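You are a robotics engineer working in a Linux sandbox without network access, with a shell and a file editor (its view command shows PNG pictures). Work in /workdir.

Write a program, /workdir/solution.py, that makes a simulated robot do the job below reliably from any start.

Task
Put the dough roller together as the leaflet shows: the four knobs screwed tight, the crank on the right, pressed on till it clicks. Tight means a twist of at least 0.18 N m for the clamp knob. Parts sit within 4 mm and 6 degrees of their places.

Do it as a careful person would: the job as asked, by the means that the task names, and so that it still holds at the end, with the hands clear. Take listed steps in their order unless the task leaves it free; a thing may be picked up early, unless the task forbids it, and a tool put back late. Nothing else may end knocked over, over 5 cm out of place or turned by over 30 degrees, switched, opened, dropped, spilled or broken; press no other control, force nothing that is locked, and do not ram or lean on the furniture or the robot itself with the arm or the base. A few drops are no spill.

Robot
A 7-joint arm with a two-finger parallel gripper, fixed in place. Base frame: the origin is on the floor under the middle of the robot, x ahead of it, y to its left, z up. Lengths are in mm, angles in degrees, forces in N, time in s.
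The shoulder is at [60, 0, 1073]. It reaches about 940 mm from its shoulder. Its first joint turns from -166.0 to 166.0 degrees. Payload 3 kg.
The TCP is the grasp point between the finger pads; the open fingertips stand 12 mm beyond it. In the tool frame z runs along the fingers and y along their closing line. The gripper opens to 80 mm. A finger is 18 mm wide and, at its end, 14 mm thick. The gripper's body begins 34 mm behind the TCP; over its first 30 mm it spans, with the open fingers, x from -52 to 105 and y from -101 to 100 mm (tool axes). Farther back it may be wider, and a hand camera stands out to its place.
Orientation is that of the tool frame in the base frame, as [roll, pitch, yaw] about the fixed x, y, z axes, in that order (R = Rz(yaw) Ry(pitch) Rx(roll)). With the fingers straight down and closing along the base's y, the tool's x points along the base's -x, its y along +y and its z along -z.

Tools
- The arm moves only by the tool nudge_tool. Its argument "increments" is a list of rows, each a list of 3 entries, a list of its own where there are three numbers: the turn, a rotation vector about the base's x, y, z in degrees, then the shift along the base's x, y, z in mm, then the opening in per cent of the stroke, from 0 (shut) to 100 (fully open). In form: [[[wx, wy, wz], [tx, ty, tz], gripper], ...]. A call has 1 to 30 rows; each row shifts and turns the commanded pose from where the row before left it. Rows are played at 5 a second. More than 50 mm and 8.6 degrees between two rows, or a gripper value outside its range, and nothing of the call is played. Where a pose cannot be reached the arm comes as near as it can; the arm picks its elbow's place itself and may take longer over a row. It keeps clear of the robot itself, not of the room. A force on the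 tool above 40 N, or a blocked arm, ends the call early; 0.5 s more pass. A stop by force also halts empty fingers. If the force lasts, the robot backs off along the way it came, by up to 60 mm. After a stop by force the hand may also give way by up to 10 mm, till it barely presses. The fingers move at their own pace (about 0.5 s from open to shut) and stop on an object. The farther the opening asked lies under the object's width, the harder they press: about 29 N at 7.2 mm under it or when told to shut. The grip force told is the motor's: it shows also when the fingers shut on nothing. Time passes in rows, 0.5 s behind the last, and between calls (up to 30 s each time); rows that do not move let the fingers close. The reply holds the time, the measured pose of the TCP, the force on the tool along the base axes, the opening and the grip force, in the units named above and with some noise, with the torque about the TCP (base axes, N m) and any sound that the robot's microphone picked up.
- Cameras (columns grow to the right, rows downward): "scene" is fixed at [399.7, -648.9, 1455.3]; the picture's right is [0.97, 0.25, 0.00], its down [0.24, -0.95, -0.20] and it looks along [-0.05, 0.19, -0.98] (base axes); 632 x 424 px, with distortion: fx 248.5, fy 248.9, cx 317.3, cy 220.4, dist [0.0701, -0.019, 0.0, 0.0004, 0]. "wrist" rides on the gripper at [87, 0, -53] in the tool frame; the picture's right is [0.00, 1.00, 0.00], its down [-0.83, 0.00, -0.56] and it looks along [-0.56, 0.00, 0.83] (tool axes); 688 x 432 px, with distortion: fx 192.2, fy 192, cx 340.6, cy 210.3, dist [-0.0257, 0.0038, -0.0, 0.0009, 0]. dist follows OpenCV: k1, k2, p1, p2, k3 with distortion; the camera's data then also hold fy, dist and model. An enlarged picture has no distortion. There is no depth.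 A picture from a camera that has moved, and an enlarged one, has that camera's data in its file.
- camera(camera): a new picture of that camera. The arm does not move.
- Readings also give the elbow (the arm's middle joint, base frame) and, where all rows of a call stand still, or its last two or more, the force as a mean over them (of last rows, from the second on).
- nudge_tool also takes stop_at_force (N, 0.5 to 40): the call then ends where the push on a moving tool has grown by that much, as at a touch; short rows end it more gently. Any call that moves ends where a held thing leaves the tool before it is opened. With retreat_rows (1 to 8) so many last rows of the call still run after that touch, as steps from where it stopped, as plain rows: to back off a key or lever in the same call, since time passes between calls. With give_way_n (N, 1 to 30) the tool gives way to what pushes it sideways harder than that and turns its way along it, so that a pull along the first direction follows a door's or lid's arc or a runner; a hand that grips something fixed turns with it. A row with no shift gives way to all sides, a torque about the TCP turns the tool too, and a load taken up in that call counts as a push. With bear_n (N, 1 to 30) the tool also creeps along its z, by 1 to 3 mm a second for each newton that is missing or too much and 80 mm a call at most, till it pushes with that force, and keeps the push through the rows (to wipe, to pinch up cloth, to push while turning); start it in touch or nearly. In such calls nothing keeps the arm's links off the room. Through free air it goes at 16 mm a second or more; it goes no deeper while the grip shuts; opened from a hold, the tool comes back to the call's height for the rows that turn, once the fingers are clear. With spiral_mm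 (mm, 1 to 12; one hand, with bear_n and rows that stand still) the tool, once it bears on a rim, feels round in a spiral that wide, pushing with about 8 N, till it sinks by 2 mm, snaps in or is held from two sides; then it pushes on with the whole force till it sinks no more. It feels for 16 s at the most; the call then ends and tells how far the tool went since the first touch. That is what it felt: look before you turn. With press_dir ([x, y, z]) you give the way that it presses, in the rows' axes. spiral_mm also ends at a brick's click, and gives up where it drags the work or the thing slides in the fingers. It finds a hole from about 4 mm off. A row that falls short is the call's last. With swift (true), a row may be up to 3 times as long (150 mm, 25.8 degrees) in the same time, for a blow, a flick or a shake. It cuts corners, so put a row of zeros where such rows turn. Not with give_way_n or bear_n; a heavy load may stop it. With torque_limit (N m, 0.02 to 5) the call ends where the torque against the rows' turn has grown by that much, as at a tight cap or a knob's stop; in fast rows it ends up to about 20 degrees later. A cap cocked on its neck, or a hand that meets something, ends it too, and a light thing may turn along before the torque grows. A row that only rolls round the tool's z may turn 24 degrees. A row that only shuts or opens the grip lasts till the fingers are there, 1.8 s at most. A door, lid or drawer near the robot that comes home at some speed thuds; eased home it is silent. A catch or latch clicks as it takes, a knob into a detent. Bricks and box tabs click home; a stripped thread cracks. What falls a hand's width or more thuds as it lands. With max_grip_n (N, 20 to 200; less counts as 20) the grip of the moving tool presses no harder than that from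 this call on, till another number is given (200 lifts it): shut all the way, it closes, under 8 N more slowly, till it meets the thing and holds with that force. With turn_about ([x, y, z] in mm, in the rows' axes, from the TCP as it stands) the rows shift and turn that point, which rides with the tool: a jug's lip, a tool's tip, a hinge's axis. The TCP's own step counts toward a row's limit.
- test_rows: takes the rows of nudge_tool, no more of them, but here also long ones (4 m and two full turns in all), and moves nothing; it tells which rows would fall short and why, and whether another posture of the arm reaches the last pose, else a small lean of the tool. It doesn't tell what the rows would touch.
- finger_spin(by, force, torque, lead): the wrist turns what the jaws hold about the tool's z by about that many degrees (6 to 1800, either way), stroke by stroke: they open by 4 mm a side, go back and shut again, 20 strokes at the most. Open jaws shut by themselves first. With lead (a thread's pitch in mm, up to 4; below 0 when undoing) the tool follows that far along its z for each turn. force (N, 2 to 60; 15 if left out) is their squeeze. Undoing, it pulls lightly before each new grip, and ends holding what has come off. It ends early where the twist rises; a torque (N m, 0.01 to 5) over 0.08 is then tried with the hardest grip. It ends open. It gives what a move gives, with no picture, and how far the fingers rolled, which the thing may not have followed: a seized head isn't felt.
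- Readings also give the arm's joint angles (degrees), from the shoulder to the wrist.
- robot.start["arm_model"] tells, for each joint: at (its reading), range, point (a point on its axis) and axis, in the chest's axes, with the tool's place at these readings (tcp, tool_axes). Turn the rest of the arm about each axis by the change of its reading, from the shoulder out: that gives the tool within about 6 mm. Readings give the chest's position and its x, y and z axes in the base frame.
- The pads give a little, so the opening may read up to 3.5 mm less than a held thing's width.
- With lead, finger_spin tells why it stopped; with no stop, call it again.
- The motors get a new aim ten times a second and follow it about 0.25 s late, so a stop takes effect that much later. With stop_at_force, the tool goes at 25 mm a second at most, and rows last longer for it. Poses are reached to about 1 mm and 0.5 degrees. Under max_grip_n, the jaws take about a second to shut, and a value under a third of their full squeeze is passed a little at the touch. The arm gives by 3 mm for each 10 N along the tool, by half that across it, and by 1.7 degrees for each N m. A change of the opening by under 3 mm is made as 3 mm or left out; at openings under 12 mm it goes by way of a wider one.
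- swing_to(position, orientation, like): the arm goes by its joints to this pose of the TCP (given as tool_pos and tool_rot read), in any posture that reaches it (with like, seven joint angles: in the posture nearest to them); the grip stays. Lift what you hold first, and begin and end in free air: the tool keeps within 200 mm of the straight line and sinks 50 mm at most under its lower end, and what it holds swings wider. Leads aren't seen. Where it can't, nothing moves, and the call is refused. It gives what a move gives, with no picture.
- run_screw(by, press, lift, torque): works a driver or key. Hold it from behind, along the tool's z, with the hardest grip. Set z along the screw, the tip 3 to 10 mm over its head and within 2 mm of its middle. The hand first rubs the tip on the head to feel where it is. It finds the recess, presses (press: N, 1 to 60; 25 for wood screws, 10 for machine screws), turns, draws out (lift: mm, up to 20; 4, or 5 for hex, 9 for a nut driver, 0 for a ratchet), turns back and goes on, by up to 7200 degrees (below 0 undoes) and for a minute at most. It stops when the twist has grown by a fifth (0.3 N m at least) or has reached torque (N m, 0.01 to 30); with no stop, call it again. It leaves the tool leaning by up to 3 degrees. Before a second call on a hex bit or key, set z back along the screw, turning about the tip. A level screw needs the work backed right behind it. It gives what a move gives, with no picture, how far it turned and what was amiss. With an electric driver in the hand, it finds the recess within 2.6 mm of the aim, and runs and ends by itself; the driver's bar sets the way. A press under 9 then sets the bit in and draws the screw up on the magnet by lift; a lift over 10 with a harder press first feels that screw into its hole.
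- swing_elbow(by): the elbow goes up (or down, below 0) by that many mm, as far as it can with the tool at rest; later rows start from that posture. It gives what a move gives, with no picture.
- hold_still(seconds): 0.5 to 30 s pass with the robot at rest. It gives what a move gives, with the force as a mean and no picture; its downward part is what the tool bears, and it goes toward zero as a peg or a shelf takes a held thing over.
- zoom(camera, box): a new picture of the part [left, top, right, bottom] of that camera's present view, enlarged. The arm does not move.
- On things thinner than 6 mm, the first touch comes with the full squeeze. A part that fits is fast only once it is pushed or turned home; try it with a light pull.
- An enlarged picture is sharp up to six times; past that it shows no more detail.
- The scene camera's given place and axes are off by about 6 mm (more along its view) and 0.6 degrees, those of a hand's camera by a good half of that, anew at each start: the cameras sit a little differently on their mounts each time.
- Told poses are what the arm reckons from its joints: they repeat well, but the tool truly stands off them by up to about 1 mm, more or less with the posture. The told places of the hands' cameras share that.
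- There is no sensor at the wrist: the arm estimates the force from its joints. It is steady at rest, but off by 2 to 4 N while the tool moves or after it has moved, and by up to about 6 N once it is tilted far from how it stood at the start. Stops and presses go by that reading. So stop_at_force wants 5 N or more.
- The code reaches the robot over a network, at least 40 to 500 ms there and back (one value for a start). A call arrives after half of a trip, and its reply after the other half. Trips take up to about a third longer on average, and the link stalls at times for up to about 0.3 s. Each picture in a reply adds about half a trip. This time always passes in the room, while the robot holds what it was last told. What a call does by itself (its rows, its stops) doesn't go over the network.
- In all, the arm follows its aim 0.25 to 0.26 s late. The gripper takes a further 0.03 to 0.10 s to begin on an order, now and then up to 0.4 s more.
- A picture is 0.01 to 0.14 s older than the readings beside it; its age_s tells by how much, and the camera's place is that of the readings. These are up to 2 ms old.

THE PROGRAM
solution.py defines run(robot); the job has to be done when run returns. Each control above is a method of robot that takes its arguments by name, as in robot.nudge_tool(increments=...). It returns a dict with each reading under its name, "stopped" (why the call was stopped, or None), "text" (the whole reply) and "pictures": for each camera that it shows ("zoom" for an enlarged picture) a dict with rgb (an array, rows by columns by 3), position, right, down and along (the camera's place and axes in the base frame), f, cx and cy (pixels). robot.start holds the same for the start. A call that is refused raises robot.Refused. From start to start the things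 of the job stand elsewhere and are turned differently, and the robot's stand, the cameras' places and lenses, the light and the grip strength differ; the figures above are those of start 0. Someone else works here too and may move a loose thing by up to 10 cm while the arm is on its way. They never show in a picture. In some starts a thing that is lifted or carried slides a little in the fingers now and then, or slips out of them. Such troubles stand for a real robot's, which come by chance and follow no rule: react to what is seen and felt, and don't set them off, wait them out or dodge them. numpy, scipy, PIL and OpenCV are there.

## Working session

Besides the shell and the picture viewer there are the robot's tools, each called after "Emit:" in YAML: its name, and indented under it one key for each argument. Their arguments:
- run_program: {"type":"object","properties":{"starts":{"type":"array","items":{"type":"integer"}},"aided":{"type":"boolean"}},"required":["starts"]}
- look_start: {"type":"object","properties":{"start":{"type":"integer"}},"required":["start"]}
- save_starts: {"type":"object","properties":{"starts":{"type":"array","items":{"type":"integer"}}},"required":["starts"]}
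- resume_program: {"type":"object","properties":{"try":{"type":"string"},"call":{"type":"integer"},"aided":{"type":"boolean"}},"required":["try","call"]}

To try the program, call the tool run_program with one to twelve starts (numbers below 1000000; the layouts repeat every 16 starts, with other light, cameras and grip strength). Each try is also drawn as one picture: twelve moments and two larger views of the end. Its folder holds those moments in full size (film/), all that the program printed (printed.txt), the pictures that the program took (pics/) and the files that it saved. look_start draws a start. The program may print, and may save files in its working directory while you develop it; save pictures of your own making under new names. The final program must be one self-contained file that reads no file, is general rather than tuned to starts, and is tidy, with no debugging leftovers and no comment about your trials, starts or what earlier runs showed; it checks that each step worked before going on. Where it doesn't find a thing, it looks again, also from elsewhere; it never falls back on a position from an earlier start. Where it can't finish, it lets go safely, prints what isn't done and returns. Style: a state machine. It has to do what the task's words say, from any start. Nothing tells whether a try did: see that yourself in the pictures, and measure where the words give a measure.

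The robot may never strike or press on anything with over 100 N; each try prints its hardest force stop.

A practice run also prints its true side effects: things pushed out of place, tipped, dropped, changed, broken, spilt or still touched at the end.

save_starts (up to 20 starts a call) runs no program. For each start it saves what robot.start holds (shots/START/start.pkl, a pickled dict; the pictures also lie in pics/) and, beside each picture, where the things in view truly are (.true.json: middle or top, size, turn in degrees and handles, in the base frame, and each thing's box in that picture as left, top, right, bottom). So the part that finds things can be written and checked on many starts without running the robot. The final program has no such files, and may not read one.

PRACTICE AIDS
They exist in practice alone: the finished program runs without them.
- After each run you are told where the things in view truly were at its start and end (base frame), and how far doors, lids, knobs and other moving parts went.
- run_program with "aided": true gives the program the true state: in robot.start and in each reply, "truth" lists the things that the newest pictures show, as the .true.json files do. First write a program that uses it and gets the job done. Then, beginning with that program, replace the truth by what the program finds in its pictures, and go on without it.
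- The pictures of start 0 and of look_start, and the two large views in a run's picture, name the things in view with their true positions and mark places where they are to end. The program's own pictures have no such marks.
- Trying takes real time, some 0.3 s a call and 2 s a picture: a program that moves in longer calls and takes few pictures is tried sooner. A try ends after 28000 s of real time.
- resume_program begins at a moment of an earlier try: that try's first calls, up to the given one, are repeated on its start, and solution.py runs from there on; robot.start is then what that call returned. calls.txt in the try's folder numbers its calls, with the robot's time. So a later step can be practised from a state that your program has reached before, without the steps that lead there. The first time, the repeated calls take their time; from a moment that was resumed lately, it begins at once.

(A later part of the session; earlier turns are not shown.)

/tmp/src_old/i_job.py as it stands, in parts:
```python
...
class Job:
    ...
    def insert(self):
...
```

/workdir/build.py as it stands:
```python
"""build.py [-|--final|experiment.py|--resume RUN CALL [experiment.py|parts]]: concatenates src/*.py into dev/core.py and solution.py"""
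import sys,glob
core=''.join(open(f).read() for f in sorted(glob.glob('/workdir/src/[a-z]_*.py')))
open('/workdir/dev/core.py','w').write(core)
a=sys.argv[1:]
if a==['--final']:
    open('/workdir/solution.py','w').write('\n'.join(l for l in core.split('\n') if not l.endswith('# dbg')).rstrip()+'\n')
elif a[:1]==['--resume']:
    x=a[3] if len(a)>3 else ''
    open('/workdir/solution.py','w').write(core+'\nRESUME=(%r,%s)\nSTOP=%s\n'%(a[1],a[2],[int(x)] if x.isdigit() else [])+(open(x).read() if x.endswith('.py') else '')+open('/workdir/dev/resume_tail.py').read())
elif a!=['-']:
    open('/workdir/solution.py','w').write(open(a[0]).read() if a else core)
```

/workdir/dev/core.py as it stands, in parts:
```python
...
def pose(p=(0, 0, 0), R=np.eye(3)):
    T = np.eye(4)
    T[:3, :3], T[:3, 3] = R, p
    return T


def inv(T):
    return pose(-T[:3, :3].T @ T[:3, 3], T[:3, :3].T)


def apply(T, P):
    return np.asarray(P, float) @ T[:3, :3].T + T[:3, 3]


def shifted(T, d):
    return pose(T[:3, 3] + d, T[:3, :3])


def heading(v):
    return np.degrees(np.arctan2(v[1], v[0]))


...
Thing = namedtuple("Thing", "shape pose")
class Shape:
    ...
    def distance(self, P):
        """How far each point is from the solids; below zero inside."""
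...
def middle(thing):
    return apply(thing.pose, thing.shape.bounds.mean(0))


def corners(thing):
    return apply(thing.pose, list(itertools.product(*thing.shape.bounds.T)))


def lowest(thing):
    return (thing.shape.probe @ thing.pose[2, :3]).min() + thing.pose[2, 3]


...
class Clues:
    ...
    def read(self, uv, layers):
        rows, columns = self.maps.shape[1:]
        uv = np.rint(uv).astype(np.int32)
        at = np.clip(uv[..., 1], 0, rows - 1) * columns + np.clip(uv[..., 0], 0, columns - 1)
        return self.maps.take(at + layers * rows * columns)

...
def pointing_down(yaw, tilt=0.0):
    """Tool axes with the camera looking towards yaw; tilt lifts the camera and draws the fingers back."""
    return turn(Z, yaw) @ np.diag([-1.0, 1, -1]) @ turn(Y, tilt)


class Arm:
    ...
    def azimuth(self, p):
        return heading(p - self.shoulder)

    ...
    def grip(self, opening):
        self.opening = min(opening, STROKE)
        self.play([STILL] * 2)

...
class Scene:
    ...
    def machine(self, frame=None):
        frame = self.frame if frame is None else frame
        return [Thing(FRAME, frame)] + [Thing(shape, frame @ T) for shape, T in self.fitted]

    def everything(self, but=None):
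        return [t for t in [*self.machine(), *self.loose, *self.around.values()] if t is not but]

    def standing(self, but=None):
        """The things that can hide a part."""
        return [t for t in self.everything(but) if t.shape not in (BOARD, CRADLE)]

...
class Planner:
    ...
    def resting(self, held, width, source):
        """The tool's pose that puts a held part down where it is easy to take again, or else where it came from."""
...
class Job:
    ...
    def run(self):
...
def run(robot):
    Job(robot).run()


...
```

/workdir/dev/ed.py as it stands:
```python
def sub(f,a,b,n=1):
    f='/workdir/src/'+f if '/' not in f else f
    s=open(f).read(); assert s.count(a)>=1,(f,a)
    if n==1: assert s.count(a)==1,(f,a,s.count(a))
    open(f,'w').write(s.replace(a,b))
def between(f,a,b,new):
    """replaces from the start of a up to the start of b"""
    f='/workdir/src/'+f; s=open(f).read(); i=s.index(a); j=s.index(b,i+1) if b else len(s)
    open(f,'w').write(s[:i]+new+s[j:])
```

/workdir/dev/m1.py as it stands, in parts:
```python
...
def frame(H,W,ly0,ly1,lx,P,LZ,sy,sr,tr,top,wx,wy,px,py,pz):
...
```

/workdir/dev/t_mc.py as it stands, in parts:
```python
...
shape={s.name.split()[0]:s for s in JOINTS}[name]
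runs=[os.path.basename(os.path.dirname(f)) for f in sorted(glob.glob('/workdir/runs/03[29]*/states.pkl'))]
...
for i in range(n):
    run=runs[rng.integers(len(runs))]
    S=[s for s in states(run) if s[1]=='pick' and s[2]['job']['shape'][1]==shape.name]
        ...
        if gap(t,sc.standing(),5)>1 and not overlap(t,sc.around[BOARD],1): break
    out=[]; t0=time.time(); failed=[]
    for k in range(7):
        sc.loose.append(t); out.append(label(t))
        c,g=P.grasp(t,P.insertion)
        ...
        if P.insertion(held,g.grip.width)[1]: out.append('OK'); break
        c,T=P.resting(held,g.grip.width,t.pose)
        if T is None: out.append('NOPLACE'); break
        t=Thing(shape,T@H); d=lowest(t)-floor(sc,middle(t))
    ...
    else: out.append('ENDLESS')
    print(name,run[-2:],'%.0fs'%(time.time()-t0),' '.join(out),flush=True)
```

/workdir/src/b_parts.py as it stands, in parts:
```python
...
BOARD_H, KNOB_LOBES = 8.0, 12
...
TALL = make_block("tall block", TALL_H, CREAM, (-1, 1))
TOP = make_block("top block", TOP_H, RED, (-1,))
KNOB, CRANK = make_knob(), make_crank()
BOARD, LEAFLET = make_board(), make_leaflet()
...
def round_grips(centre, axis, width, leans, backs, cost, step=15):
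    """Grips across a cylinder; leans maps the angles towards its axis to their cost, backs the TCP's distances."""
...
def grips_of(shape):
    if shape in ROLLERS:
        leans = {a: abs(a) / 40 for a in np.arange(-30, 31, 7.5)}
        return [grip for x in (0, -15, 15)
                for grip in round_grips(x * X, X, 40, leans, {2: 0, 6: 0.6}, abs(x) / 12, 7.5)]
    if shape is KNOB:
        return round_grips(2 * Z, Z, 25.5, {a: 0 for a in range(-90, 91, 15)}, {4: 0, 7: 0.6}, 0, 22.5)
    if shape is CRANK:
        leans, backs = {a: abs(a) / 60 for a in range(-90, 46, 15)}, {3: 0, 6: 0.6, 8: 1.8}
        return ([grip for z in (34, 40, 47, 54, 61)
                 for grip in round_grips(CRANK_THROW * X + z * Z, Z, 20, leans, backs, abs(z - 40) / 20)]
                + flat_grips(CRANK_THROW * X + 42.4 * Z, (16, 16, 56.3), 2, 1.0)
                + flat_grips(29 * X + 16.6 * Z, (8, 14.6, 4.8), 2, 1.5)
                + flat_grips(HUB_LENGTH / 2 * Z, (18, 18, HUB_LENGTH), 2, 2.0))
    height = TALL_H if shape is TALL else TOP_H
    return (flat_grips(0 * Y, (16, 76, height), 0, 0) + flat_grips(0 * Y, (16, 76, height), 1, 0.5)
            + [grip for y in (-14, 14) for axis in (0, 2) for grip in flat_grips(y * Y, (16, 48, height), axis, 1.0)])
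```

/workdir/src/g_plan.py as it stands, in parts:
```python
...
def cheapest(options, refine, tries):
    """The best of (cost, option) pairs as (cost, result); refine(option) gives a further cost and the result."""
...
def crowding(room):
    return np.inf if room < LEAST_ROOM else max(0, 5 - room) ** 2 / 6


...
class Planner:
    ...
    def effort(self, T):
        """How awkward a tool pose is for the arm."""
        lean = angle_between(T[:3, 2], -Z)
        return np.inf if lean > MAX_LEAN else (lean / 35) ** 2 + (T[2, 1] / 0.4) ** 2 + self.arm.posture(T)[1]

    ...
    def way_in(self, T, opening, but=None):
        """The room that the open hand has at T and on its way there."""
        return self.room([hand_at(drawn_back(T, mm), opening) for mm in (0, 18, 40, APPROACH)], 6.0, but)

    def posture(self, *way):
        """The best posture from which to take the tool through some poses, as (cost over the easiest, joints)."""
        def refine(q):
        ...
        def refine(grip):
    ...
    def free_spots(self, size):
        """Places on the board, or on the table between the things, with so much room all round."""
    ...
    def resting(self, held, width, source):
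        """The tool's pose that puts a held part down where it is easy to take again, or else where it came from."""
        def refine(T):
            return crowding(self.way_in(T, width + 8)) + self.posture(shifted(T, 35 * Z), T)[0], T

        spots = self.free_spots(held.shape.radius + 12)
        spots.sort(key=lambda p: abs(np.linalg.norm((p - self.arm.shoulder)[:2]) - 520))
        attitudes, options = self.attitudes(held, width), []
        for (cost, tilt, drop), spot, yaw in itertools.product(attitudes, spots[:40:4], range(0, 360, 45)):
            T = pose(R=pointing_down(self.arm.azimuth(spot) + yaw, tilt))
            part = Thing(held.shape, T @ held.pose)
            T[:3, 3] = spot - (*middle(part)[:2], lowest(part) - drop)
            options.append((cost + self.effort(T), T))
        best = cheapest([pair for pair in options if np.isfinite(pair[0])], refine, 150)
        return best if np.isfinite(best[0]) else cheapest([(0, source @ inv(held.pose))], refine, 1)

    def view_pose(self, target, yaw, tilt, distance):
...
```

```bash
cd /workdir; cat src/e_arm.py src/f_scene.py
```

```text
# --------------------------------------------------------------------------
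# The arm
# --------------------------------------------------------------------------

UPPER_ARM, LOWER_ARM = np.array([82.5, 0, 316]), np.array([-82.5, 0, 384])
WRIST_TO_TCP = np.array([-88.0, 0, 207])
STROKE = 80.0
TOUCH = 9.0                             # N at which a careful move stops
STILL = (np.zeros(3), np.zeros(3))      # a row that doesn't move


def pointing_down(yaw, tilt=0.0):
    """Tool axes with the camera looking towards yaw; tilt lifts the camera and draws the fingers back."""
    return turn(Z, yaw) @ np.diag([-1.0, 1, -1]) @ turn(Y, tilt)


class Arm:
    def __init__(self, robot):
        self.robot = robot
        model = robot.start["arm_model"]
        self.shoulder = np.add(robot.start["chest position"], model["point"][0])
        self.limits = np.array(model["range"])
        self.lens, self.correction = robot.start["pictures"]["wrist"], np.eye(4)
        self.wait(0.5)
        self.aim, self.opening = self.tool, self.width
        self.mount = inv(self.tool) @ camera_pose(self.whole_picture("wrist"))

    def take(self, reply):
        self.reply = reply
        self.tool = pose(reply["tool_pos"], Rotation.from_euler("xyz", reply["tool_rot"], degrees=True).as_matrix())
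        self.joints, self.width = np.array(reply["joint angles"]), reply["gripper_width"]
        return not reply["stopped"]

    def azimuth(self, p):
        return heading(p - self.shoulder)

    def links(self, q):
        """The forearm and the tool's pose at these joint angles."""
        R = turn(Z, q[0]) @ turn(Y, q[1]) @ turn(Z, q[2])
        wrist = self.shoulder + R @ UPPER_ARM + R @ turn(Y, q[3]) @ LOWER_ARM
        forearm = pose(wrist, R @ turn(Y, q[3]) @ turn(Z, q[4]))
        return Thing(FOREARM, forearm), forearm @ pose(R=turn(Y, q[5])) @ pose(WRIST_TO_TCP, turn(Z, q[6]))

    def postures(self, T):
        """The joint angles that reach a tool pose, one row for each posture, and how awkward each is."""
        q7 = np.radians(np.tile(np.arange(self.limits[6, 0] + 6, self.limits[6, 1] - 5, 4.0), 2))
        branch = np.repeat([1, -1], len(q7) // 2)
        c, s, z6 = np.cos(q7)[:, None], np.sin(q7)[:, None], T[:3, 2]
        x6, y6 = c * T[:3, 0] - s * T[:3, 1], s * T[:3, 0] + c * T[:3, 1]
        d = T[:3, 3] - WRIST_TO_TCP[2] * z6 - WRIST_TO_TCP[0] * x6 - self.shoulder
        a, b = np.linalg.norm(UPPER_ARM), np.linalg.norm(LOWER_ARM)
        bend = ((d * d).sum(1) - a * a - b * b) / (2 * a * b)
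        if bend.min() > 0.98:
            return np.zeros((0, 7)), np.zeros(0)
        q4 = np.arccos(np.clip(bend, -1, 1)) + np.radians(angle_between(UPPER_ARM, LOWER_ARM))
        c, s = np.cos(q4), np.sin(q4)
        vx = c * UPPER_ARM[0] - s * UPPER_ARM[2] + LOWER_ARM[0]
        vz = s * UPPER_ARM[0] + c * UPPER_ARM[2] + LOWER_ARM[2]
        dx, dz = (d * x6).sum(1), d @ z6
        lean = vz / np.hypot(dx, dz)
        q6 = np.arctan2(-dx, dz) + branch * np.arccos(np.clip(lean, -1, 1))
        z4 = np.cos(q6)[:, None] * z6 - np.sin(q6)[:, None] * x6
        x4 = (d - vz[:, None] * z4) / vx[:, None]
        y4 = np.cross(z4, x4)
        q5 = np.arctan2(-(y6 * x4).sum(1), (y6 * y4).sum(1))
        z3 = c[:, None] * z4 - s[:, None] * x4
        ahead = np.where((z3[:, :2] * d[:, :2]).sum(1) >= 0, 1, -1)
        q1, q2 = np.arctan2(ahead * z3[:, 1], ahead * z3[:, 0]), ahead * np.arccos(np.clip(z3[:, 2], -1, 1))
        y2 = np.c_[-np.sin(q1), np.cos(q1), 0 * q1]
        q3 = np.arctan2((np.cross(y2, y4) * z3).sum(1), (y2 * y4).sum(1))
        q = np.degrees(np.c_[q1, q2, q3, q4, q5, (q6 + np.pi / 2) % (2 * np.pi) - np.pi / 2, q7])
        room = np.minimum(q - self.limits[:, 0], self.limits[:, 1] - q)
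        room[:, 3] = np.minimum(room[:, 3], q[:, 3] - 33)
        cost = (np.clip(1 - room / 25, 0, None) ** 2).sum(1) * 3 + (q[:, 2] / 70) ** 2 + (q[:, 4] / 120) ** 2
        possible = (bend <= 0.98) & (np.abs(lean) <= 1) & (room.min(1) >= 5) & (y4[:, 2] ** 2 <= 0.6)
        return q[possible], cost[possible]

    def posture(self, T, near=None):
        """The easiest of the postures, or the nearest to a given one, and its cost; (None, inf) if there is none."""
        q, cost = self.postures(T)
        if not len(q):
            return None, np.inf
        best = np.argmin(cost if near is None else cost + (((q - near) / 12) ** 2).sum(1))
        return q[best], cost[best]

    def wait(self, seconds):
        self.take(self.robot.hold_still(seconds=seconds))

    def play(self, steps, **options):
        """Plays rows of (turn, shift); true if nothing stopped them."""
        stroke = float(np.clip(self.opening / STROKE * 100, 0, 100))
        rows = [[list(map(float, spin)), list(map(float, shift)), stroke] for spin, shift in steps]
        done = self.take(self.robot.nudge_tool(increments=rows, **options))
        start = self.aim
        for spin, shift in steps:
            self.aim = moved(self.aim, np.r_[shift, np.radians(spin)])
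        way = self.aim[:3, 3] - start[:3, 3]
        if not done and "row's line" in self.reply["stopped"] and way.any():
            got = (self.tool[:3, 3] - start[:3, 3]) @ way / (way @ way)
            self.aim = moved(start, got * difference(self.aim, start))
        elif not done or options.keys() & {"give_way_n", "bear_n"}:
            self.aim = self.tool
        return done

    def line(self, T, step=40.0, rest=1, **options):
        """Goes straight to T, by so many mm a row."""
        d = difference(T, self.aim)
        shift, spin = d[:3], np.degrees(d[3:])
        count = int(np.clip(np.ceil(max(np.linalg.norm(shift) / step, np.linalg.norm(spin) / 7)), 1, 30 - rest))
        return self.play([(spin / count, shift / count)] * count + [STILL] * rest, **options)

    def arc(self, point, axis, degrees):
        """Turns the tool about a line."""
        count = int(np.ceil(abs(degrees) / 7.5))
        way = [about(point, turn(axis, angle)) @ self.aim for angle in np.linspace(0, degrees, count + 1)]
        return self.play([(axis * degrees / count, (b - a)[:3, 3]) for a, b in zip(way, way[1:])] + [STILL])

    def relax(self, along=(1, 1, 1)):
        """Stops pushing, by aiming at where the tool is."""
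        self.line(shifted(self.aim, (self.tool - self.aim)[:3, 3] * along))

    def glide(self, T, force, step=4.0):
        """Goes straight to T until a touch; after the first third it makes up for how far it has strayed sideways."""
        way = T[:3, 3] - self.aim[:3, 3]
        if np.linalg.norm(way) > 6:
            if not self.line(shifted(T, -0.65 * way), step, stop_at_force=force):
                return False
            error = self.aim[:3, 3] - self.tool[:3, 3]
            log("  strayed", error, apart(self.aim, self.tool)[1])  # dbg
            T = shifted(T, np.clip(error - unit(way) * (error @ unit(way)), -1, 1))
        return self.line(T, step, stop_at_force=force)

    def feel_round(self, way):
        """Bears lightly on what stands in the way and slides about in a spiral; true as soon as the tool goes on."""
        start = self.tool
        centre = shifted(self.aim, ((start - self.aim)[:3, 3] @ way + 1.6) * way)
        for radius in 0.73 * np.sqrt(np.arange(25)):
            free = self.line(shifted(centre, radius * turn(way, 280 * radius) @ across(way)), rest=0)
            log("    feel", (self.aim - centre)[:3, 3], (self.tool - centre)[:3, 3], self.reply["contact_force"])  # dbg
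            if not free or (self.tool - start)[:3, 3] @ way > 0.9:
                break
        self.relax()
        return (self.tool - start)[:3, 3] @ way > 0.9

    def feed(self, way, T, step=5.0):
        """Goes along a way until it is level with T, and feels its way past what catches it."""
        for _ in range(5):
            self.line(shifted(self.aim, (T - self.aim)[:3, 3] @ way * way), step, stop_at_force=TOUCH + 2)
            log("  fed", (T - self.tool)[:3, 3] @ way, self.reply["contact_force"], self.reply["stopped"])  # dbg
            if (T - self.tool)[:3, 3] @ way < 4 or not self.feel_round(way):
                break

    def swing(self, T, q):
        """Goes to T by the joints; where that is refused, along the same way in rows."""
        angles = Rotation.from_matrix(T[:3, :3]).as_euler("xyz", degrees=True)
        try:
            done = self.take(self.robot.swing_to(position=T[:3, 3].tolist(), orientation=angles.tolist(),
                                                 like=q.tolist()))
        except self.robot.Refused:
            log("swing refused")  # dbg
            way = [self.links(between)[1] for between in self.joint_path(self.joints, q, 25)[1:-1]]
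            return all(self.line(between, rest=0) for between in [*way, T])
        self.aim = T if done else self.tool
        return done

    @staticmethod
    def joint_path(start, end, step):
        span = np.abs((end - start) * (2, 2, 2, 2, 1, 1, 0.7)).max()
        return np.linspace(start, end, int(span / step) + 2)

    def grip(self, opening):
        self.opening = min(opening, STROKE)
        self.play([STILL] * 2)

    def spin(self, **order):
        done = self.take(self.robot.finger_spin(**order))
        self.aim, self.opening = self.tool, self.width
        return done

    def heard(self, *sounds):
        return any(sound in line for line in self.reply["text"].splitlines() if line.startswith("heard")
                   for sound in sounds)

    def whole_picture(self, camera):
        rows, columns = self.robot.start["pictures"][camera]["rgb"].shape[:2]
        return self.robot.zoom(camera=camera, box=[0, 0, columns, rows])["pictures"]["zoom"]

    def look(self, P=None, margin=12.0, held=()):
        """An enlarged picture from the hand's camera that takes in the points P."""
        size = np.array(self.lens["rgb"].shape[1::-1])
        lo, hi = 0 * size, size
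        if P is not None:
            q = apply(inv(self.tool @ self.mount @ self.correction), P)
            depth = np.maximum(q[:, 2:], 20)
            uv = self.lens["f"] * q[:, :2] / depth
            uv *= 1 + self.lens["dist"][0] * np.minimum((uv ** 2).sum(1, keepdims=True) / self.lens["f"] ** 2, 4)
            uv += (self.lens["cx"], self.lens["cy"])
            pad = margin * self.lens["f"] / depth
            lo, hi = np.clip((uv - pad).min(0), 0, size), np.clip((uv + pad).max(0), 0, size)
        half = size / 2 * np.clip(((hi - lo) / size).max(), 1 / 6, 1)
        centre = np.clip((lo + hi) / 2, half, size - half)
        box = np.clip(np.round(np.r_[centre - half, centre + half]), 0, np.r_[size, size])
        picture = self.robot.zoom(camera="wrist", box=box.astype(int).tolist())["pictures"]["zoom"]
        tool = camera_pose(picture) @ inv(self.mount)
        riders = [Thing(make_hand(round(self.width)), np.eye(4)), *held]
        return View(picture, self.correction, tool, [Thing(shape, tool @ T) for shape, T in riders])


# --------------------------------------------------------------------------
# What is known about the table
# --------------------------------------------------------------------------

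SURE, LIKELY = 0.85, 0.66       # how well edges and colours must bear a sighting out

Sighting = namedtuple("Sighting", "thing support")


def flat(mm, degrees, height=0.3):
    """The stiffness of something that stands flat on the table."""
    return stiffness_of((mm, mm, height, 0.002, 0.002, degrees))


def appraise(shape, starts, views, stiffness, others, reaches=(4, 3, 2, 1.2, 0.8, 0.8), least=0.4):
    """The best of the fits from several starts."""
    poses = [fit(shape, T @ phase, views, stiffness, others, reaches) for T in starts for phase in shape.phases]
    return max((Sighting(Thing(shape, T), edge_support(shape, T, views, others, least)) for T in poses),
               key=lambda sighting: sighting.support.merit if sighting.support.views else -np.inf)


def with_twins(thing):
    return [thing.pose] + [thing.pose @ twin for twin in thing.shape.twins]


def right_way_up(block, views, others):
    """A top block, turned over if need be: its upper face is grooved if the shade varies in the middle of it."""
    side = np.sign(block.pose[2, 2])
    P = apply(block.pose, [(x, y, side * TOP_H / 2) for x in (-3, 0, 3) for y in range(-19, 20)])
    grooved = 0.0
    for view in views:
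        if angle_between(view.eye - P.mean(0), side * block.pose[:3, 2]) < 58 and view.shows(P, others).all():
            light = sample(log_colour(view.rgb), view.project(P)[0].reshape(3, -1, 2))[..., 2].mean(0)
            steps = np.abs(np.diff(light))
            grooved += min(2 * steps[10:-10].sum() - steps.sum(), 1.2) - 0.6
    return Thing(TOP, with_twins(block)[int(grooved * side > 0)])


def sight_frame(view, levels, table=None):
    """What may be the frame in a view, the best first."""
    clues = Clues(view, np.mean(levels), table)
    found = [appraise(FRAME, [T], [view], flat(15, 5, 15), (), (8, 6, 5, 4, 3, 2, 1.5, 1))
             for blob in clues.blobs(RED, np.mean(levels), 4000) for _, T in clues.match(FRAME, blob, levels)
             if clues.likeness(FRAME, T)[0] > 0.4]
    return sorted((s for s in found if s.support.views), key=lambda s: -s.support.share)


def table_colour(views, frame):
    P = apply(frame, [(x, y, 0) for x in range(-100, 101, 10) for y in (-110, -100, 100, 110)])
    spots = [sample(log_colour(view.rgb), view.project(P)[0][None])[0][view.shows(P, [Thing(FRAME, frame)])]
             for view in views]
    return np.median(np.vstack(spots), axis=0)


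def rough_calibration(views, frame, table):
    """The frame's pose and the camera's offset that explain where the views show the frame."""
    A, b, yaws = [np.c_[0 * np.eye(3), 0.1 * np.eye(3)], np.c_[0.05 * np.eye(3), 0 * np.eye(3)]], [0 * X] * 2, [0]
    for view in views:
        for thing, support in sight_frame(view, frame[2, 3] + np.array([-12, 0, 12]), table)[:1]:
            d = difference(thing.pose, frame)
            if support.share > 0.45 and np.linalg.norm(d[:3]) < 60 and abs(d[5]) < 0.2:
                A.append(np.c_[np.eye(3), -view.cam[:3, :3]])
                b.append(d[:3])
                yaws.append(d[5])
    solution = np.linalg.lstsq(np.vstack(A), np.concatenate(b), rcond=None)[0]
    return moved(frame, np.r_[solution[:3], 0, 0, np.median(yaws)]), pose(solution[3:])


def best_calibration(near, far, guesses):
    """Calibrates from each guess of the frame and the correction; the best support, frame and correction."""
    results = []
    for frame, correction in guesses:
        for _ in range(4):
            frame, correction = calibrate(near + far, frame, correction)
        results.append((edge_support(FRAME, frame, near), frame, correction))
    support, frame, correction = max(results, key=lambda result: result[0].merit)
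    return support, *calibrate(near + far, frame, correction)


class Scene:
    def __init__(self, frame, table):
        self.frame, self.table = frame, table
        self.fitted = []        # parts on the frame, in the frame's axes
        self.loose = []         # parts that lie about
        self.around = {}        # board, cradle and leaflet by their shapes

    @property
    def level(self):
        return self.frame[2, 3]

    def machine(self, frame=None):
        frame = self.frame if frame is None else frame
        return [Thing(FRAME, frame)] + [Thing(shape, frame @ T) for shape, T in self.fitted]

    def everything(self, but=None):
        return [t for t in [*self.machine(), *self.loose, *self.around.values()] if t is not but]

    def standing(self, but=None):
        """The things that can hide a part."""
        return [t for t in self.everything(but) if t.shape not in (BOARD, CRADLE)]

    def free_seats(self, shape):
        taken = [T[:3, 3] for other, T in self.fitted if other is shape]
        return [seat for seat in JOINTS[shape].seats if all(np.linalg.norm(seat - p) > 20 for p in taken)]

    def missing(self, shape):
        return len(self.free_seats(shape)) - sum(t.shape is shape for t in self.loose)

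    def forget(self, thing):
        self.loose = [t for t in self.loose if t is not thing]

    def near_frame(self, p):
        return np.linalg.norm(p[:2] - self.frame[:2, 3]) < 700

    def follow_frame(self, views, guesses=()):
        """Measures the frame anew, which may have slid; false if the views show that it is somewhere else."""
        starts = [self.frame, *(self.frame @ pose(mm * X) for mm in (-5, 5)), *guesses]
        found = [appraise(FRAME, [T], views, flat(2, 0.7, 0.01), self.machine(T)[1:] + self.loose, least=0.08)
                 for T in starts]
        frame, support = max(found, key=lambda s: s.support.share + 0.04 * (s is found[0]))
        log("  frame", support, difference(frame.pose, self.frame)[[0, 1, 5]] * (1, 1, 57.3), truly(frame), [s.support.share for s in found[:3]])  # dbg
        if support.share > 0.5:
            self.frame = frame.pose
        return support.share > 0.5 or not found[0].support.views

    def seek_frame(self, views):
        """Where the views suggest the frame, not far from where it was."""
        shape, starts = make_machine(self.fitted, heading(self.frame[:3, 0])), []
        for view in views:
            centre, depth = view.project(self.frame[:3, 3] + FRAME.lift * Z)
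            near = np.linalg.norm(np.indices(view.rgb.shape[1::-1]).T - centre, axis=2) < 150 * view.f / depth
            found = Clues(view, self.level, self.table).match(shape, np.argwhere(near)[:, ::-1], [self.level])
            starts += [T @ pose(mm * X) for _, T in found for mm in range(-24, 25, 12)]
        return [fit(FRAME, T, views, flat(15, 5, 0.01), self.machine(T)[1:], (10, 8, 6, 5, 4, 3)) for T in starts]

    def find_large(self, shape, views):
        """Looks for the board or the leaflet."""
        others = self.standing(self.around.get(shape))
        guesses = []
        for view in views:
            clues = Clues(view, self.level, self.table, others)
            guesses += [(score * (view.project(T[:3, 3] + shape.lift * Z)[1] / view.f) ** 2, T)
                        for blob in clues.blobs(shape.colour, self.level + shape.lift, 12000 if shape is BOARD else 500)
                        for score, T in clues.match(shape, blob, [self.level])
                        if self.near_frame(T[:3, 3]) and not overlap(Thing(shape, T), others[0], 10)]
        starts = [T for _, T in sorted(guesses, key=lambda guess: -guess[0])[:6]]
        if starts:
            thing, support = appraise(shape, starts, views, flat(15, 6), others, (14, 12, 9, 6, 4, 3, 2, 1), 0.25)
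            thing, support = appraise(shape, with_twins(thing), views, flat(4, 2), others, least=0.25)
            log("  large", shape.name, thing.pose, support, truly(thing))  # dbg
            if support.share > 0.35:
                self.around[shape] = thing

    def note_cradle(self):
        """The cradle lies under the rollers."""
        poses = [t.pose for t in self.loose if t.shape in ROLLERS]
        if poses and CRADLE not in self.around:
            x, y, _ = np.mean([T[:3, 3] for T in poses], axis=0)
            self.around[CRADLE] = Thing(CRADLE, pose((x, y, self.level), turn(Z, heading(poses[0][:3, 0]))))

    def judge(self, shape, T, views, others):
        """Fits a loose part from a guess and from its look-alikes."""
        stiffness = stiffness_of((5, 5, 1.5, 3, 3, 8) if shape in ROLLERS else (5, 5, 4, 6, 6, 8))
        first = appraise(shape, [T], views, stiffness, others)
        if first.support.share < 0.3 or (shape is CRANK and first.support.share > 0.8):
            return first
        thing, support = appraise(shape, with_twins(first.thing), views, stiffness, others)
        if shape is TOP and abs(thing.pose[2, 2]) > 0.8:
            thing = right_way_up(thing, views, others)
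        return Sighting(thing, support)

    def has_room_for(self, thing):
        """Whether a part can lie there; up among the studs it may hang on them."""
        frame, *others = self.standing()
        if lowest(thing) < self.level + SHAFT_Z - 3:
            others.append(frame)
        return lowest(thing) > self.level - 7 and not any(overlap(thing, other) for other in others)

    def accept(self, sightings, clues, least):
        """Adds the sightings that the pictures bear out well enough, the best first."""
        added = []
        for thing, support in sorted(sightings, key=lambda s: -s.support.merit):
            looks = np.array([c.likeness(*thing) for c in clues])
            colour = looks[:, 0] @ looks[:, 1] / (looks[:, 1].sum() + 1e-6)
            trust = support.share + 0.3 * colour - 0.12 * (support.views < 2)
            if trust > least and self.missing(thing.shape) > 0 and self.has_room_for(thing):
                log("  seen", thing.shape.name, thing.pose, support, colour, truly(thing))  # dbg
                self.loose.append(thing)
                added.append(thing)
        for c in clues:
            c.erase(added)
        return added

    def review(self, views):
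        """Measures the loose parts anew that the views show, drops those that are gone, looks for the missing."""
        shown = [t for t in self.loose if edge_support(*t, views, self.standing(t), 0.7).views]
        again = [self.judge(*t, views, self.standing(t)) for t in shown]
        for thing in shown:
            self.forget(thing)
        clues = [Clues(view, self.level, self.table, self.standing()) for view in views]
        for least in (SURE, LIKELY):
            self.accept(again, clues, least)
            for group, c in itertools.product(((TALL, TOP, KNOB), ROLLERS, (CRANK,)), clues):
                while self.accept([s for shape in group if self.missing(shape) > 0
                                   for s in self.discover(shape, c, views)], clues, least):
                    pass
        self.note_cradle()
        if BOARD in self.around:
            board, support = appraise(BOARD, with_twins(self.around[BOARD]), views, flat(1.5, 0.7),
                                      self.standing(), least=0.05)
            if support.share > 0.45:
                self.around[BOARD] = board

    def discover(self, shape, clues, views):
        """Sightings of a shape wherever a view shows its colour."""
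        height = self.level + 20
        return [self.judge(shape, T, views, self.standing())
                for blob in clues.blobs(shape.colour, height, 1200 if shape in ROLLERS else 70)
                if len(blob) < 0.3 * clues.maps[0].size
                and self.near_frame(clues.view.on_plane(blob.mean(0), height)[0])
                for _, T in clues.match(shape, blob, [self.level + 5])[:3]
                if np.all(np.array(clues.likeness(shape, T)) > (-0.3 if shape is TALL else 0.1, 0.4))]
```

```bash
cd /workdir/dev; cat > /tmp/e.py <<'EOF'
import sys; sys.path.insert(0,'/workdir/dev')
from ed import *
sub('b_parts.py','''        return round_grips(2 * Z, Z, 25.5, {a: 0 for a in range(-90, 91, 15)}, {4: 0, 7: 0.6}, 0, 22.5)
''','''        return (round_grips(2 * Z, Z, 25.5, dict.fromkeys(range(-90, 91, 15), 0), {4: 0, 7: 0.6}, 0, 22.5)
                + round_grips(-3 * Z, Z, 25.5, dict.fromkeys((35, 40, 45, 65), 0), {7: 0}, 1.0, 22.5))
''')
sub('g_plan.py','''        for (cost, tilt, drop), spot, yaw in itertools.product(attitudes, spots[:40:4], range(0, 360, 45)):
            T = pose(R=pointing_down(self.arm.azimuth(spot) + yaw, tilt))
            part = Thing(held.shape, T @ held.pose)
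            T[:3, 3] = spot - (*middle(part)[:2], lowest(part) - drop)
            options.append((cost + self.effort(T), T))
        best = cheapest([pair for pair in options if np.isfinite(pair[0])], refine, 150)
        return best if np.isfinite(best[0]) else cheapest([(0, source @ inv(held.pose))], refine, 1)
''','''        for (cost, tilt, drop), spot, yaw in itertools.product(attitudes, spots[:40:4], range(0, 360, 30)):
            T = pose(R=pointing_down(self.arm.azimuth(spot) + yaw, tilt))
            part = Thing(held.shape, T @ held.pose)
            T[:3, 3] = spot - (*middle(part)[:2], lowest(part) - drop)
            visits = [T]
            if held.shape in (TALL, TOP, KNOB) and abs(part.pose[2, 2]) < 0.6:      # to be taken from its upper side
                visits.append(pose(spot + 20 * Z, pointing_down(heading(part.pose[:3, 2]), 45)))
            options.append((cost + sum(map(self.effort, visits)), visits))
        best = cheapest([pair for pair in options if np.isfinite(pair[0])], refine, 150)
        return best if np.isfinite(best[0]) else cheapest([(0, [source @ inv(held.pose)])], refine, 1)
''')
sub('g_plan.py','''        def refine(T):
            return crowding(self.way_in(T, width + 8)) + self.posture(shifted(T, 35 * Z), T)[0], T
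''','''        def refine(visits):
            return sum(crowding(self.way_in(T, width + 8)) + self.posture(shifted(T, 35 * Z), T)[0]
                       for T in visits), visits[0]
''')
EOF
python3 /tmp/e.py; cd ..; python3 build.py -; cd dev; cat rl.py; (timeout 500 python3 t_mc.py knob 12 1 > /tmp/k.txt 2>&1 &) ; timeout 500 python3 t_mc.py top 16 1; cat /tmp/k.txt
```

```text
"""offline replay helpers"""
import sys,json,glob,os
sys.path.insert(0,'/workdir/dev')
from xlib import *
import core
from st import states
exec(open('/workdir/dev/resume_tail.py').read().split('def restore')[0])
def zooms(run):
    calls=[int(l.split()[0]) for l in open(f'/workdir/runs/{run}/calls.txt') if l.split()[-1]=='zoom']
    files=sorted(glob.glob(f'/workdir/runs/{run}/pics/*_zoom.json'),key=lambda f:int(os.path.basename(f).split('_')[0]))
    assert len(calls)==len(files),(len(calls),len(files))
    return dict(zip(calls,files))
def picture(f):
    d=json.load(open(f)); d['rgb']=cv2.imread(f[:-4]+'png')[...,::-1].copy(); return d
def rebuild(d):
    arm=Arm.__new__(Arm); vars(arm).update({k:unpack(v) for k,v in d['arm'].items()})
    sc=Scene(None,None); vars(sc).update({k:unpack(v) for k,v in d['scene'].items()})
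    p=Pilot(arm,sc); vars(p).update({k:unpack(v) for k,v in d['pilot'].items()})
    return arm,sc,p,{k:unpack(v) for k,v in d['job'].items()}
def view_of(arm,f,held=(),width=None):
    pic=picture(f); tool=camera_pose(pic)@inv(arm.mount)
    return View(pic,arm.correction,tool,[Thing(s,tool@T) for s,T in [Thing(make_hand(round(arm.width if width is None else width)),np.eye(4)),*held]])
top 31 2s +z (w16 l0) OK
top 28 1s -x (w76 l45) OK
top 37 3s +y (w16 l30) OK
top 38 41s -z (w76 l30) -z (w76 l15) -z (w76 l15) -z (w76 l15) -z (w76 l15) slid -z (w76 l15) -z (w76 l15) ENDLESS
top 29 2s +z (w16 l0) slid OK
top 29 1s -x (w76 l30) OK
top 24 3s +y (w16 l45) slid OK
top 33 9s -z (w76 l30) slid -x (w76 l45) slid OK
top 38 2s +z (w16 l15) OK
top 28 1s -x (w76 l45) OK
top 31 4s +y (w16 l30) OK
top 32 41s -z (w76 l30) -z (w76 l30) -z (w76 l30) -z (w76 l30) -z (w76 l30) -z (w76 l30) -z (w76 l30) ENDLESS
top 33 4s +z (w16 l0) OK
top 38 1s -x (w76 l45) OK
top 29 5s +y (w16 l30) slid OK
top 38 10s -z (w76 l30) slid -x (w76 l30) OK
knob 31 0s +z (w25 l0) slid OK
knob 24 6s -z (w25 l25) slid d3 +x (w25 l30) OK
knob 24 1s -x (w25 l45) OK
knob 36 0s +z (w25 l0) OK
knob 36 6s -z (w25 l25) +y (w25 l45) OK
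knob 21 1s -x (w25 l45) OK
knob 29 0s +z (w25 l0) OK
knob 33 8s -z (w25 l25) slid +y (w25 l45) slid OK
knob 38 1s -x (w25 l45) OK
knob 28 0s +z (w25 l0) OK
knob 31 7s -z (w25 l25) -y (w25 l45) slid OK
knob 36 2s -x (w25 l30) OK
```

```bash
cd /workdir/dev; python3 - <<'EOF'
import re
s=open('t_mc.py').read()
s=s.replace("    out=[]; t0=time.time(); failed=[]\n","    out=[]; t0=time.time(); failed=[]\n    if len(sys.argv)>4 and i%len(shape.rests)!=int(sys.argv[4]): continue\n")
s=s.replace("    run=runs[rng","    rng=np.random.default_rng(seed*1000+i)\n    run=runs[rng")
s=s.replace("print(name,run[-2:]","print(i,name,run[-2:]")
s=s.replace("        c,T=P.resting(held,g.grip.width,t.pose)\n","        c,T=P.resting(held,g.grip.width,t.pose); out.append('c%.0f'%c)\n")
open('t_mc.py','w').write(s)
EOF
(timeout 500 python3 t_mc.py top 32 2 3 > /tmp/k.txt 2>&1 &) ; timeout 500 python3 t_mc.py top 32 1 3; sleep 20; cat /tmp/k.txt
```

```text
3 top 28 5s -z (w76 l30) c13 +x (w76 l30) slid OK
7 top 21 9s -z (w76 l45) c13 -x (w76 l30) OK
11 top 28 9s -z (w16 l45) c16 +y (w16 l45) slid OK
15 top 33 13s -z (w76 l15) slid c14 -x (w76 l45) slid OK
19 top 29 20s -z (w16 l45) c15 -y (w16 l30) slid c13 -y (w16 l30) OK
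23 top 28 18s -z (w76 l30) slid c24 -z (w76 l30) c13 -x (w76 l30) slid c8 -x (w76 l30) OK
27 top 33 16s -z (w16 l45) c15 +y (w16 l30) OK
31 top 38 20s -z (w76 l30) c13 +x (w76 l30) slid c6 +z (w16 l0) slid c1 +z (w16 l0) OK
3 top 36 100s -z (w76 l30) c23 -z (w76 l30) slid c25 -z (w76 l30) c23 -z (w76 l30) slid c24 -z (w76 l30) c23 -z (w76 l30) c23 -z (w76 l30) c23 ENDLESS
7 top 30 5s -z (w76 l30) c12 +x (w76 l45) OK
11 top 35 7s -z (w76 l30) c13 -x (w76 l30) OK
15 top 36 11s -z (w16 l45) slid c23 d7 -y (w16 l30) OK
19 top 28 4s -z (w76 l30) c13 +x (w76 l30) OK
```

```bash
cd /workdir/dev; cat /tmp/k.txt; sed -e 's/^        if T is None: out.append/        if c>20:\n            print("spots",len(P.free_spots(shape.radius+12)),P.attitudes(held,g.grip.width))\n            spots=P.free_spots(shape.radius+12); spots.sort(key=lambda p: abs(np.linalg.norm((p - arm.shoulder)[:2]) - 520))\n            cost,tilt,drop=min(P.attitudes(held,g.grip.width))\n            for spot in spots[:40:4]:\n                row=[]\n                for yaw in range(0,360,30):\n                    U=pose(R=pointing_down(arm.azimuth(spot)+yaw,tilt)); part=Thing(shape,U@H); U[:3,3]=spot-(*middle(part)[:2],lowest(part)-drop); V=pose(spot+20*Z,pointing_down(heading(part.pose[:3,2]),45))\n                    row.append("%3.0f,%3.0f|%3.0f,%3.0f"%(P.effort(U),P.way_in(U,80),P.effort(V),P.way_in(V,80)))\n                print(spot.round(),"  ".join(row))\n            sys.exit()\n&/' t_mc.py > t_mc2.py; timeout 500 python3 t_mc2.py top 4 2 3
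```

```text
3 top 36 100s -z (w76 l30) c23 -z (w76 l30) slid c25 -z (w76 l30) c23 -z (w76 l30) slid c24 -z (w76 l30) c23 -z (w76 l30) c23 -z (w76 l30) c23 ENDLESS
7 top 30 5s -z (w76 l30) c12 +x (w76 l45) OK
11 top 35 7s -z (w76 l30) c13 -x (w76 l30) OK
15 top 36 11s -z (w16 l45) slid c23 d7 -y (w16 l30) OK
19 top 28 4s -z (w76 l30) c13 +x (w76 l30) OK
spots 176 [[7.584300415396084, 47.5, 0.2616343404923427], [22.444444444444443, -30.0, 0.0]]
[239. 494. 740.]   2,  2|  6,-31    2,  2|  3,-33    2,  2|  2,-47    2,  2|  2,-34    2,  2|  2,-31    3,-10|  2,-12  inf,-28|  2,  5    3,-32|  2,  5    2,-46|  2,  5    2,-32|  2,  5    2,-28|  2,  5    2,-10|  3,-12
[279. 514. 740.]   2,  2|  5,-32    2,  2|  3,-44    2,  2|  2,-33    2,  2|  2,-31    2,  2|  2,-12    3,-21|  2,  1  inf,-32|  2,  5    3,-45|  2,  5    2,-33|  2,  5    2,-27|  2,  5    2,-11|  2, -2    2,  0|  3,-22
[571. 270. 747.]   2,  1|  5,-20    2,  3|  3, -4    2,  3|  2,  1    2,-14|  2,  6    2,-30|  2, -2    3,-32|  2, -1    6,-25|  2,  6    3, -8|  2,  6    2, -4|  2,  6    2, -1|  2,-14    2,-10|  2,-23    2, -3|  3,-22
[479. 414. 740.]   2, -6|  5,-44    2,  2|  3,-40    2,  2|  2,-31    2,-20|  2, -9    2,-33|  2,  5    3,-47|  2,  5    6,-45|  2,  5    3,-44|  2,  5    2,-32|  2,  5    2, -9|  2,-16    2,  2|  2,-31    2,  2|  3,-38
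[581. 282. 747.]   2, -2|  4,-20    2,  3|  3, -4    2,  3|  2,  1    2, -1|  2,  3    2,-32|  2, -4    3,-32|  2,  6    5,-24|  2,  3    3, -8|  2,  6    2, -0|  2,  6    2,  1|  2, -1    2,-13|  2,-21    2,  3|  3,-30
[399. 494. 740.]   2, -6|  4,-46    2,  2|  3,-31    2, -2|  2,-26    2,-10|  2, -3    2,-32|  2,  3    3,-35|  2,  5    5,-45|  2,  5    3,-40|  2,  3    2,-31|  2, -3    2, -3|  2,-12    2,  2|  2,-31    2, -5|  3,-36
[459. 454. 740.]   3,-16|  4,-36    2,  2|  3,-31    2,  2|  2,-27    2,-14|  2,  5    2,-31|  2,  5    3,-45|  2,  5    5,-47|  2,  1    3,-43|  2,  5    2,-30|  2,  5    2,  2|  2,-14    2,  2|  2,-30    2,  1|  3,-33
[419. 494. 740.] inf,-13|  4,-38    2,  2|  3,-31    2,  2|  2,-17    2,-11|  2,  5    2,-32|  2,  5    3,-43|  2,  5    5,-47|  2,  4    3,-32|  2,  5    2,-22|  2,  5    2,  2|  2,-12    2,  2|  2,-31    2,-12|  3,-40
[399. 514. 740.] inf,-12|  4,-39    2,  2|  3,-31    2,  2|  2,-16    2, -6|  2,  5    2,-25|  2,  5    3,-32|  2,  5    5,-46|  2,  5    3,-32|  2,  5    2,-20|  2,  5    2,  2|  2, -9    2,  2|  2,-30    2,-12|  3,-31
[459. 474. 740.] inf,-30|  4,-28    2, -1|  3,-26    2,  2|  2,-15    2, -0|  2,  5    2,-30|  2,  5    3,-39|  2, -6    5,-41|  3,-12    3,-34|  2,  5    2,-25|  2,  5    2,  2|  2, -0    2,  2|  2,-31    2,-22|  3,-37
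```

```bash
cd /workdir/dev; pkill -f t_mc.py; cat > /tmp/e.py <<'EOF'
import sys; sys.path.insert(0,'/workdir/dev')
from ed import *
between('g_plan.py','    def free_spots(','    @staticmethod\n    def attitudes','''    def free_spots(self, size):
        """Places with so much room all round, on the board or on the table between the things; the most open ones."""
        scene, spots = self.scene, []

        def clearance(P, things):
            return np.min([shape.distance(apply(inv(T), P + 8 * Z)) for shape, T in things], axis=0)

        ground = [scene.machine()[0], *scene.around.values()]
        hull = cv2.convexHull(np.float32([c[:2] for thing in ground for c in corners(thing)]))
        P = scene.frame[:3, 3] + np.mgrid[-440:441:20, -440:441:20, 0:1].reshape(3, -1).T
        P = P[[cv2.pointPolygonTest(hull, (p[0], p[1]), True) > size for p in P.tolist()]]
        P = P[clearance(P, scene.everything()) > size]
        if BOARD in scene.around:
            grid = itertools.product(np.arange(size - 105, 60 - size, 15), np.arange(size - 125, 125 - size, 15))
            Q = apply(scene.around[BOARD].pose, np.reshape([(x, y, BOARD_H) for x, y in grid], (-1, 3)))
            P = np.vstack([P, Q[clearance(Q, scene.standing()) > size]])
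        reach = np.linalg.norm((P - self.arm.shoulder)[:, :2], axis=1)
        for p in P[np.argsort((reach - 520) ** 2 / 300 - np.minimum(clearance(P, scene.standing()), 160))]:
            if len(spots) < 10 and all(np.linalg.norm(p - spot) > 50 for spot in spots):
                spots.append(p)
        return spots

''')
between('g_plan.py','    def resting(','    def view_pose','''    def resting(self, held, width, source):
        """The tool's pose that puts a held part down where it is easy to take again, or else where it came from."""
        def access(T):
            return crowding(self.way_in(T, width + 8)) + self.posture(shifted(T, 35 * Z), T)[0]

        def refine(T):
            cost, part = access(T), T @ held.pose
            if np.isfinite(cost) and held.shape in (TALL, TOP, KNOB) and abs(part[2, 2]) < 0.6:
                again = pose(part[:3, 3] + 12 * Z, pointing_down(heading(part[:3, 2]), 45))     # from its upper end
                cost += min(self.effort(again) + access(again), 9) - 2
            return cost, T

        attitudes, spots, options = self.attitudes(held, width), self.free_spots(held.shape.radius + 12), []
        for (cost, tilt, drop), (rank, spot), yaw in itertools.product(attitudes, enumerate(spots), range(0, 360, 30)):
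            T = pose(R=pointing_down(self.arm.azimuth(spot) + yaw, tilt))
            part = Thing(held.shape, T @ held.pose)
            T[:3, 3] = spot - (*middle(part)[:2], lowest(part) - drop)
            options.append((cost + self.effort(T) + rank / 10, T))
        best = cheapest([pair for pair in options if np.isfinite(pair[0])], refine, 200)
        return best if np.isfinite(best[0]) else cheapest([(0, source @ inv(held.pose))], refine, 1)

''')
EOF
python3 /tmp/e.py; cd ..; python3 build.py -; cd dev; (timeout 500 python3 t_mc.py top 48 2 3 > /tmp/k.txt 2>&1 &) ; timeout 500 python3 t_mc.py top 48 1 1;  timeout 500 python3 t_mc.py tall 24 1; sleep 20; cat /tmp/k.txt
```

```text
1 top 38 1s -x (w76 l45) slid OK
5 top 30 1s -x (w76 l45) OK
9 top 35 3s -x (w20 l0) slid c5 -x (w76 l45) slid OK
13 top 26 1s -x (w76 l30) slid OK
17 top 39 3s -x (w20 l0) slid c5 -x (w76 l30) OK
21 top 26 3s -x (w20 l0) c5 -x (w76 l45) OK
25 top 35 1s -x (w76 l30) OK
29 top 32 1s -x (w76 l45) OK
33 top 33 1s -x (w76 l30) OK
37 top 30 1s -x (w76 l45) OK
41 top 38 1s -x (w76 l30) OK
45 top 35 1s -x (w76 l30) OK
0 tall 27 0s +z (w16 l0) slid OK
1 tall 38 1s -x (w76 l45) slid OK
2 tall 33 4s +y (w16 l30) OK
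3 tall 28 0s +z (w16 l0) OK
4 tall 35 0s -x (w76 l30) OK
5 tall 30 3s +y (w16 l45) OK
6 tall 32 0s +z (w16 l0) OK
7 tall 21 1s -x (w76 l45) OK
8 tall 29 3s +y (w16 l30) OK
9 tall 35 0s +z (w16 l0) slid OK
10 tall 35 3s -x (w76 l0) c5 -x (w76 l45) slid OK
11 tall 28 4s +y (w16 l60) OK
12 tall 35 0s +z (w16 l0) OK
13 tall 26 2s -x (w76 l30) OK
14 tall 33 3s +y (w16 l30) slid OK
15 tall 33 0s +z (w16 l0) OK
16 tall 34 0s -x (w76 l45) OK
17 tall 39 5s +y (w16 l60) slid OK
18 tall 38 0s +z (w16 l0) OK
19 tall 29 1s -x (w76 l30) OK
20 tall 37 4s +y (w16 l45) OK
21 tall 26 0s +z (w16 l0) OK
22 tall 37 4s -x (w42 l0) c6 -x (w76 l30) OK
23 tall 28 2s +y (w16 l45) slid OK
3 top 36 9s -z (w76 l30) c10 +x (w76 l45) slid OK
7 top 30 5s -z (w76 l30) c10 +x (w76 l45) OK
11 top 35 7s -z (w76 l30) c10 -x (w76 l45) OK
15 top 36 14s -z (w16 l45) slid c22 d7 -y (w16 l30) OK
19 top 28 5s -z (w76 l30) c10 +x (w76 l30) OK
23 top 31 6s -z (w76 l30) c10 -x (w76 l30) slid OK
27 top 34 6s -z (w76 l30) c10 +x (w76 l30) slid OK
31 top 33 8s -z (w76 l45) c8 +x (w76 l45) OK
35 top 28 5s -z (w76 l45) c8 +x (w76 l30) OK
39 top 38 7s -z (w76 l30) c11 +x (w76 l30) slid c6 +x (w76 l30) OK
43 top 30 4s -z (w76 l30) slid c12 d4 +x (w76 l45) OK
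```

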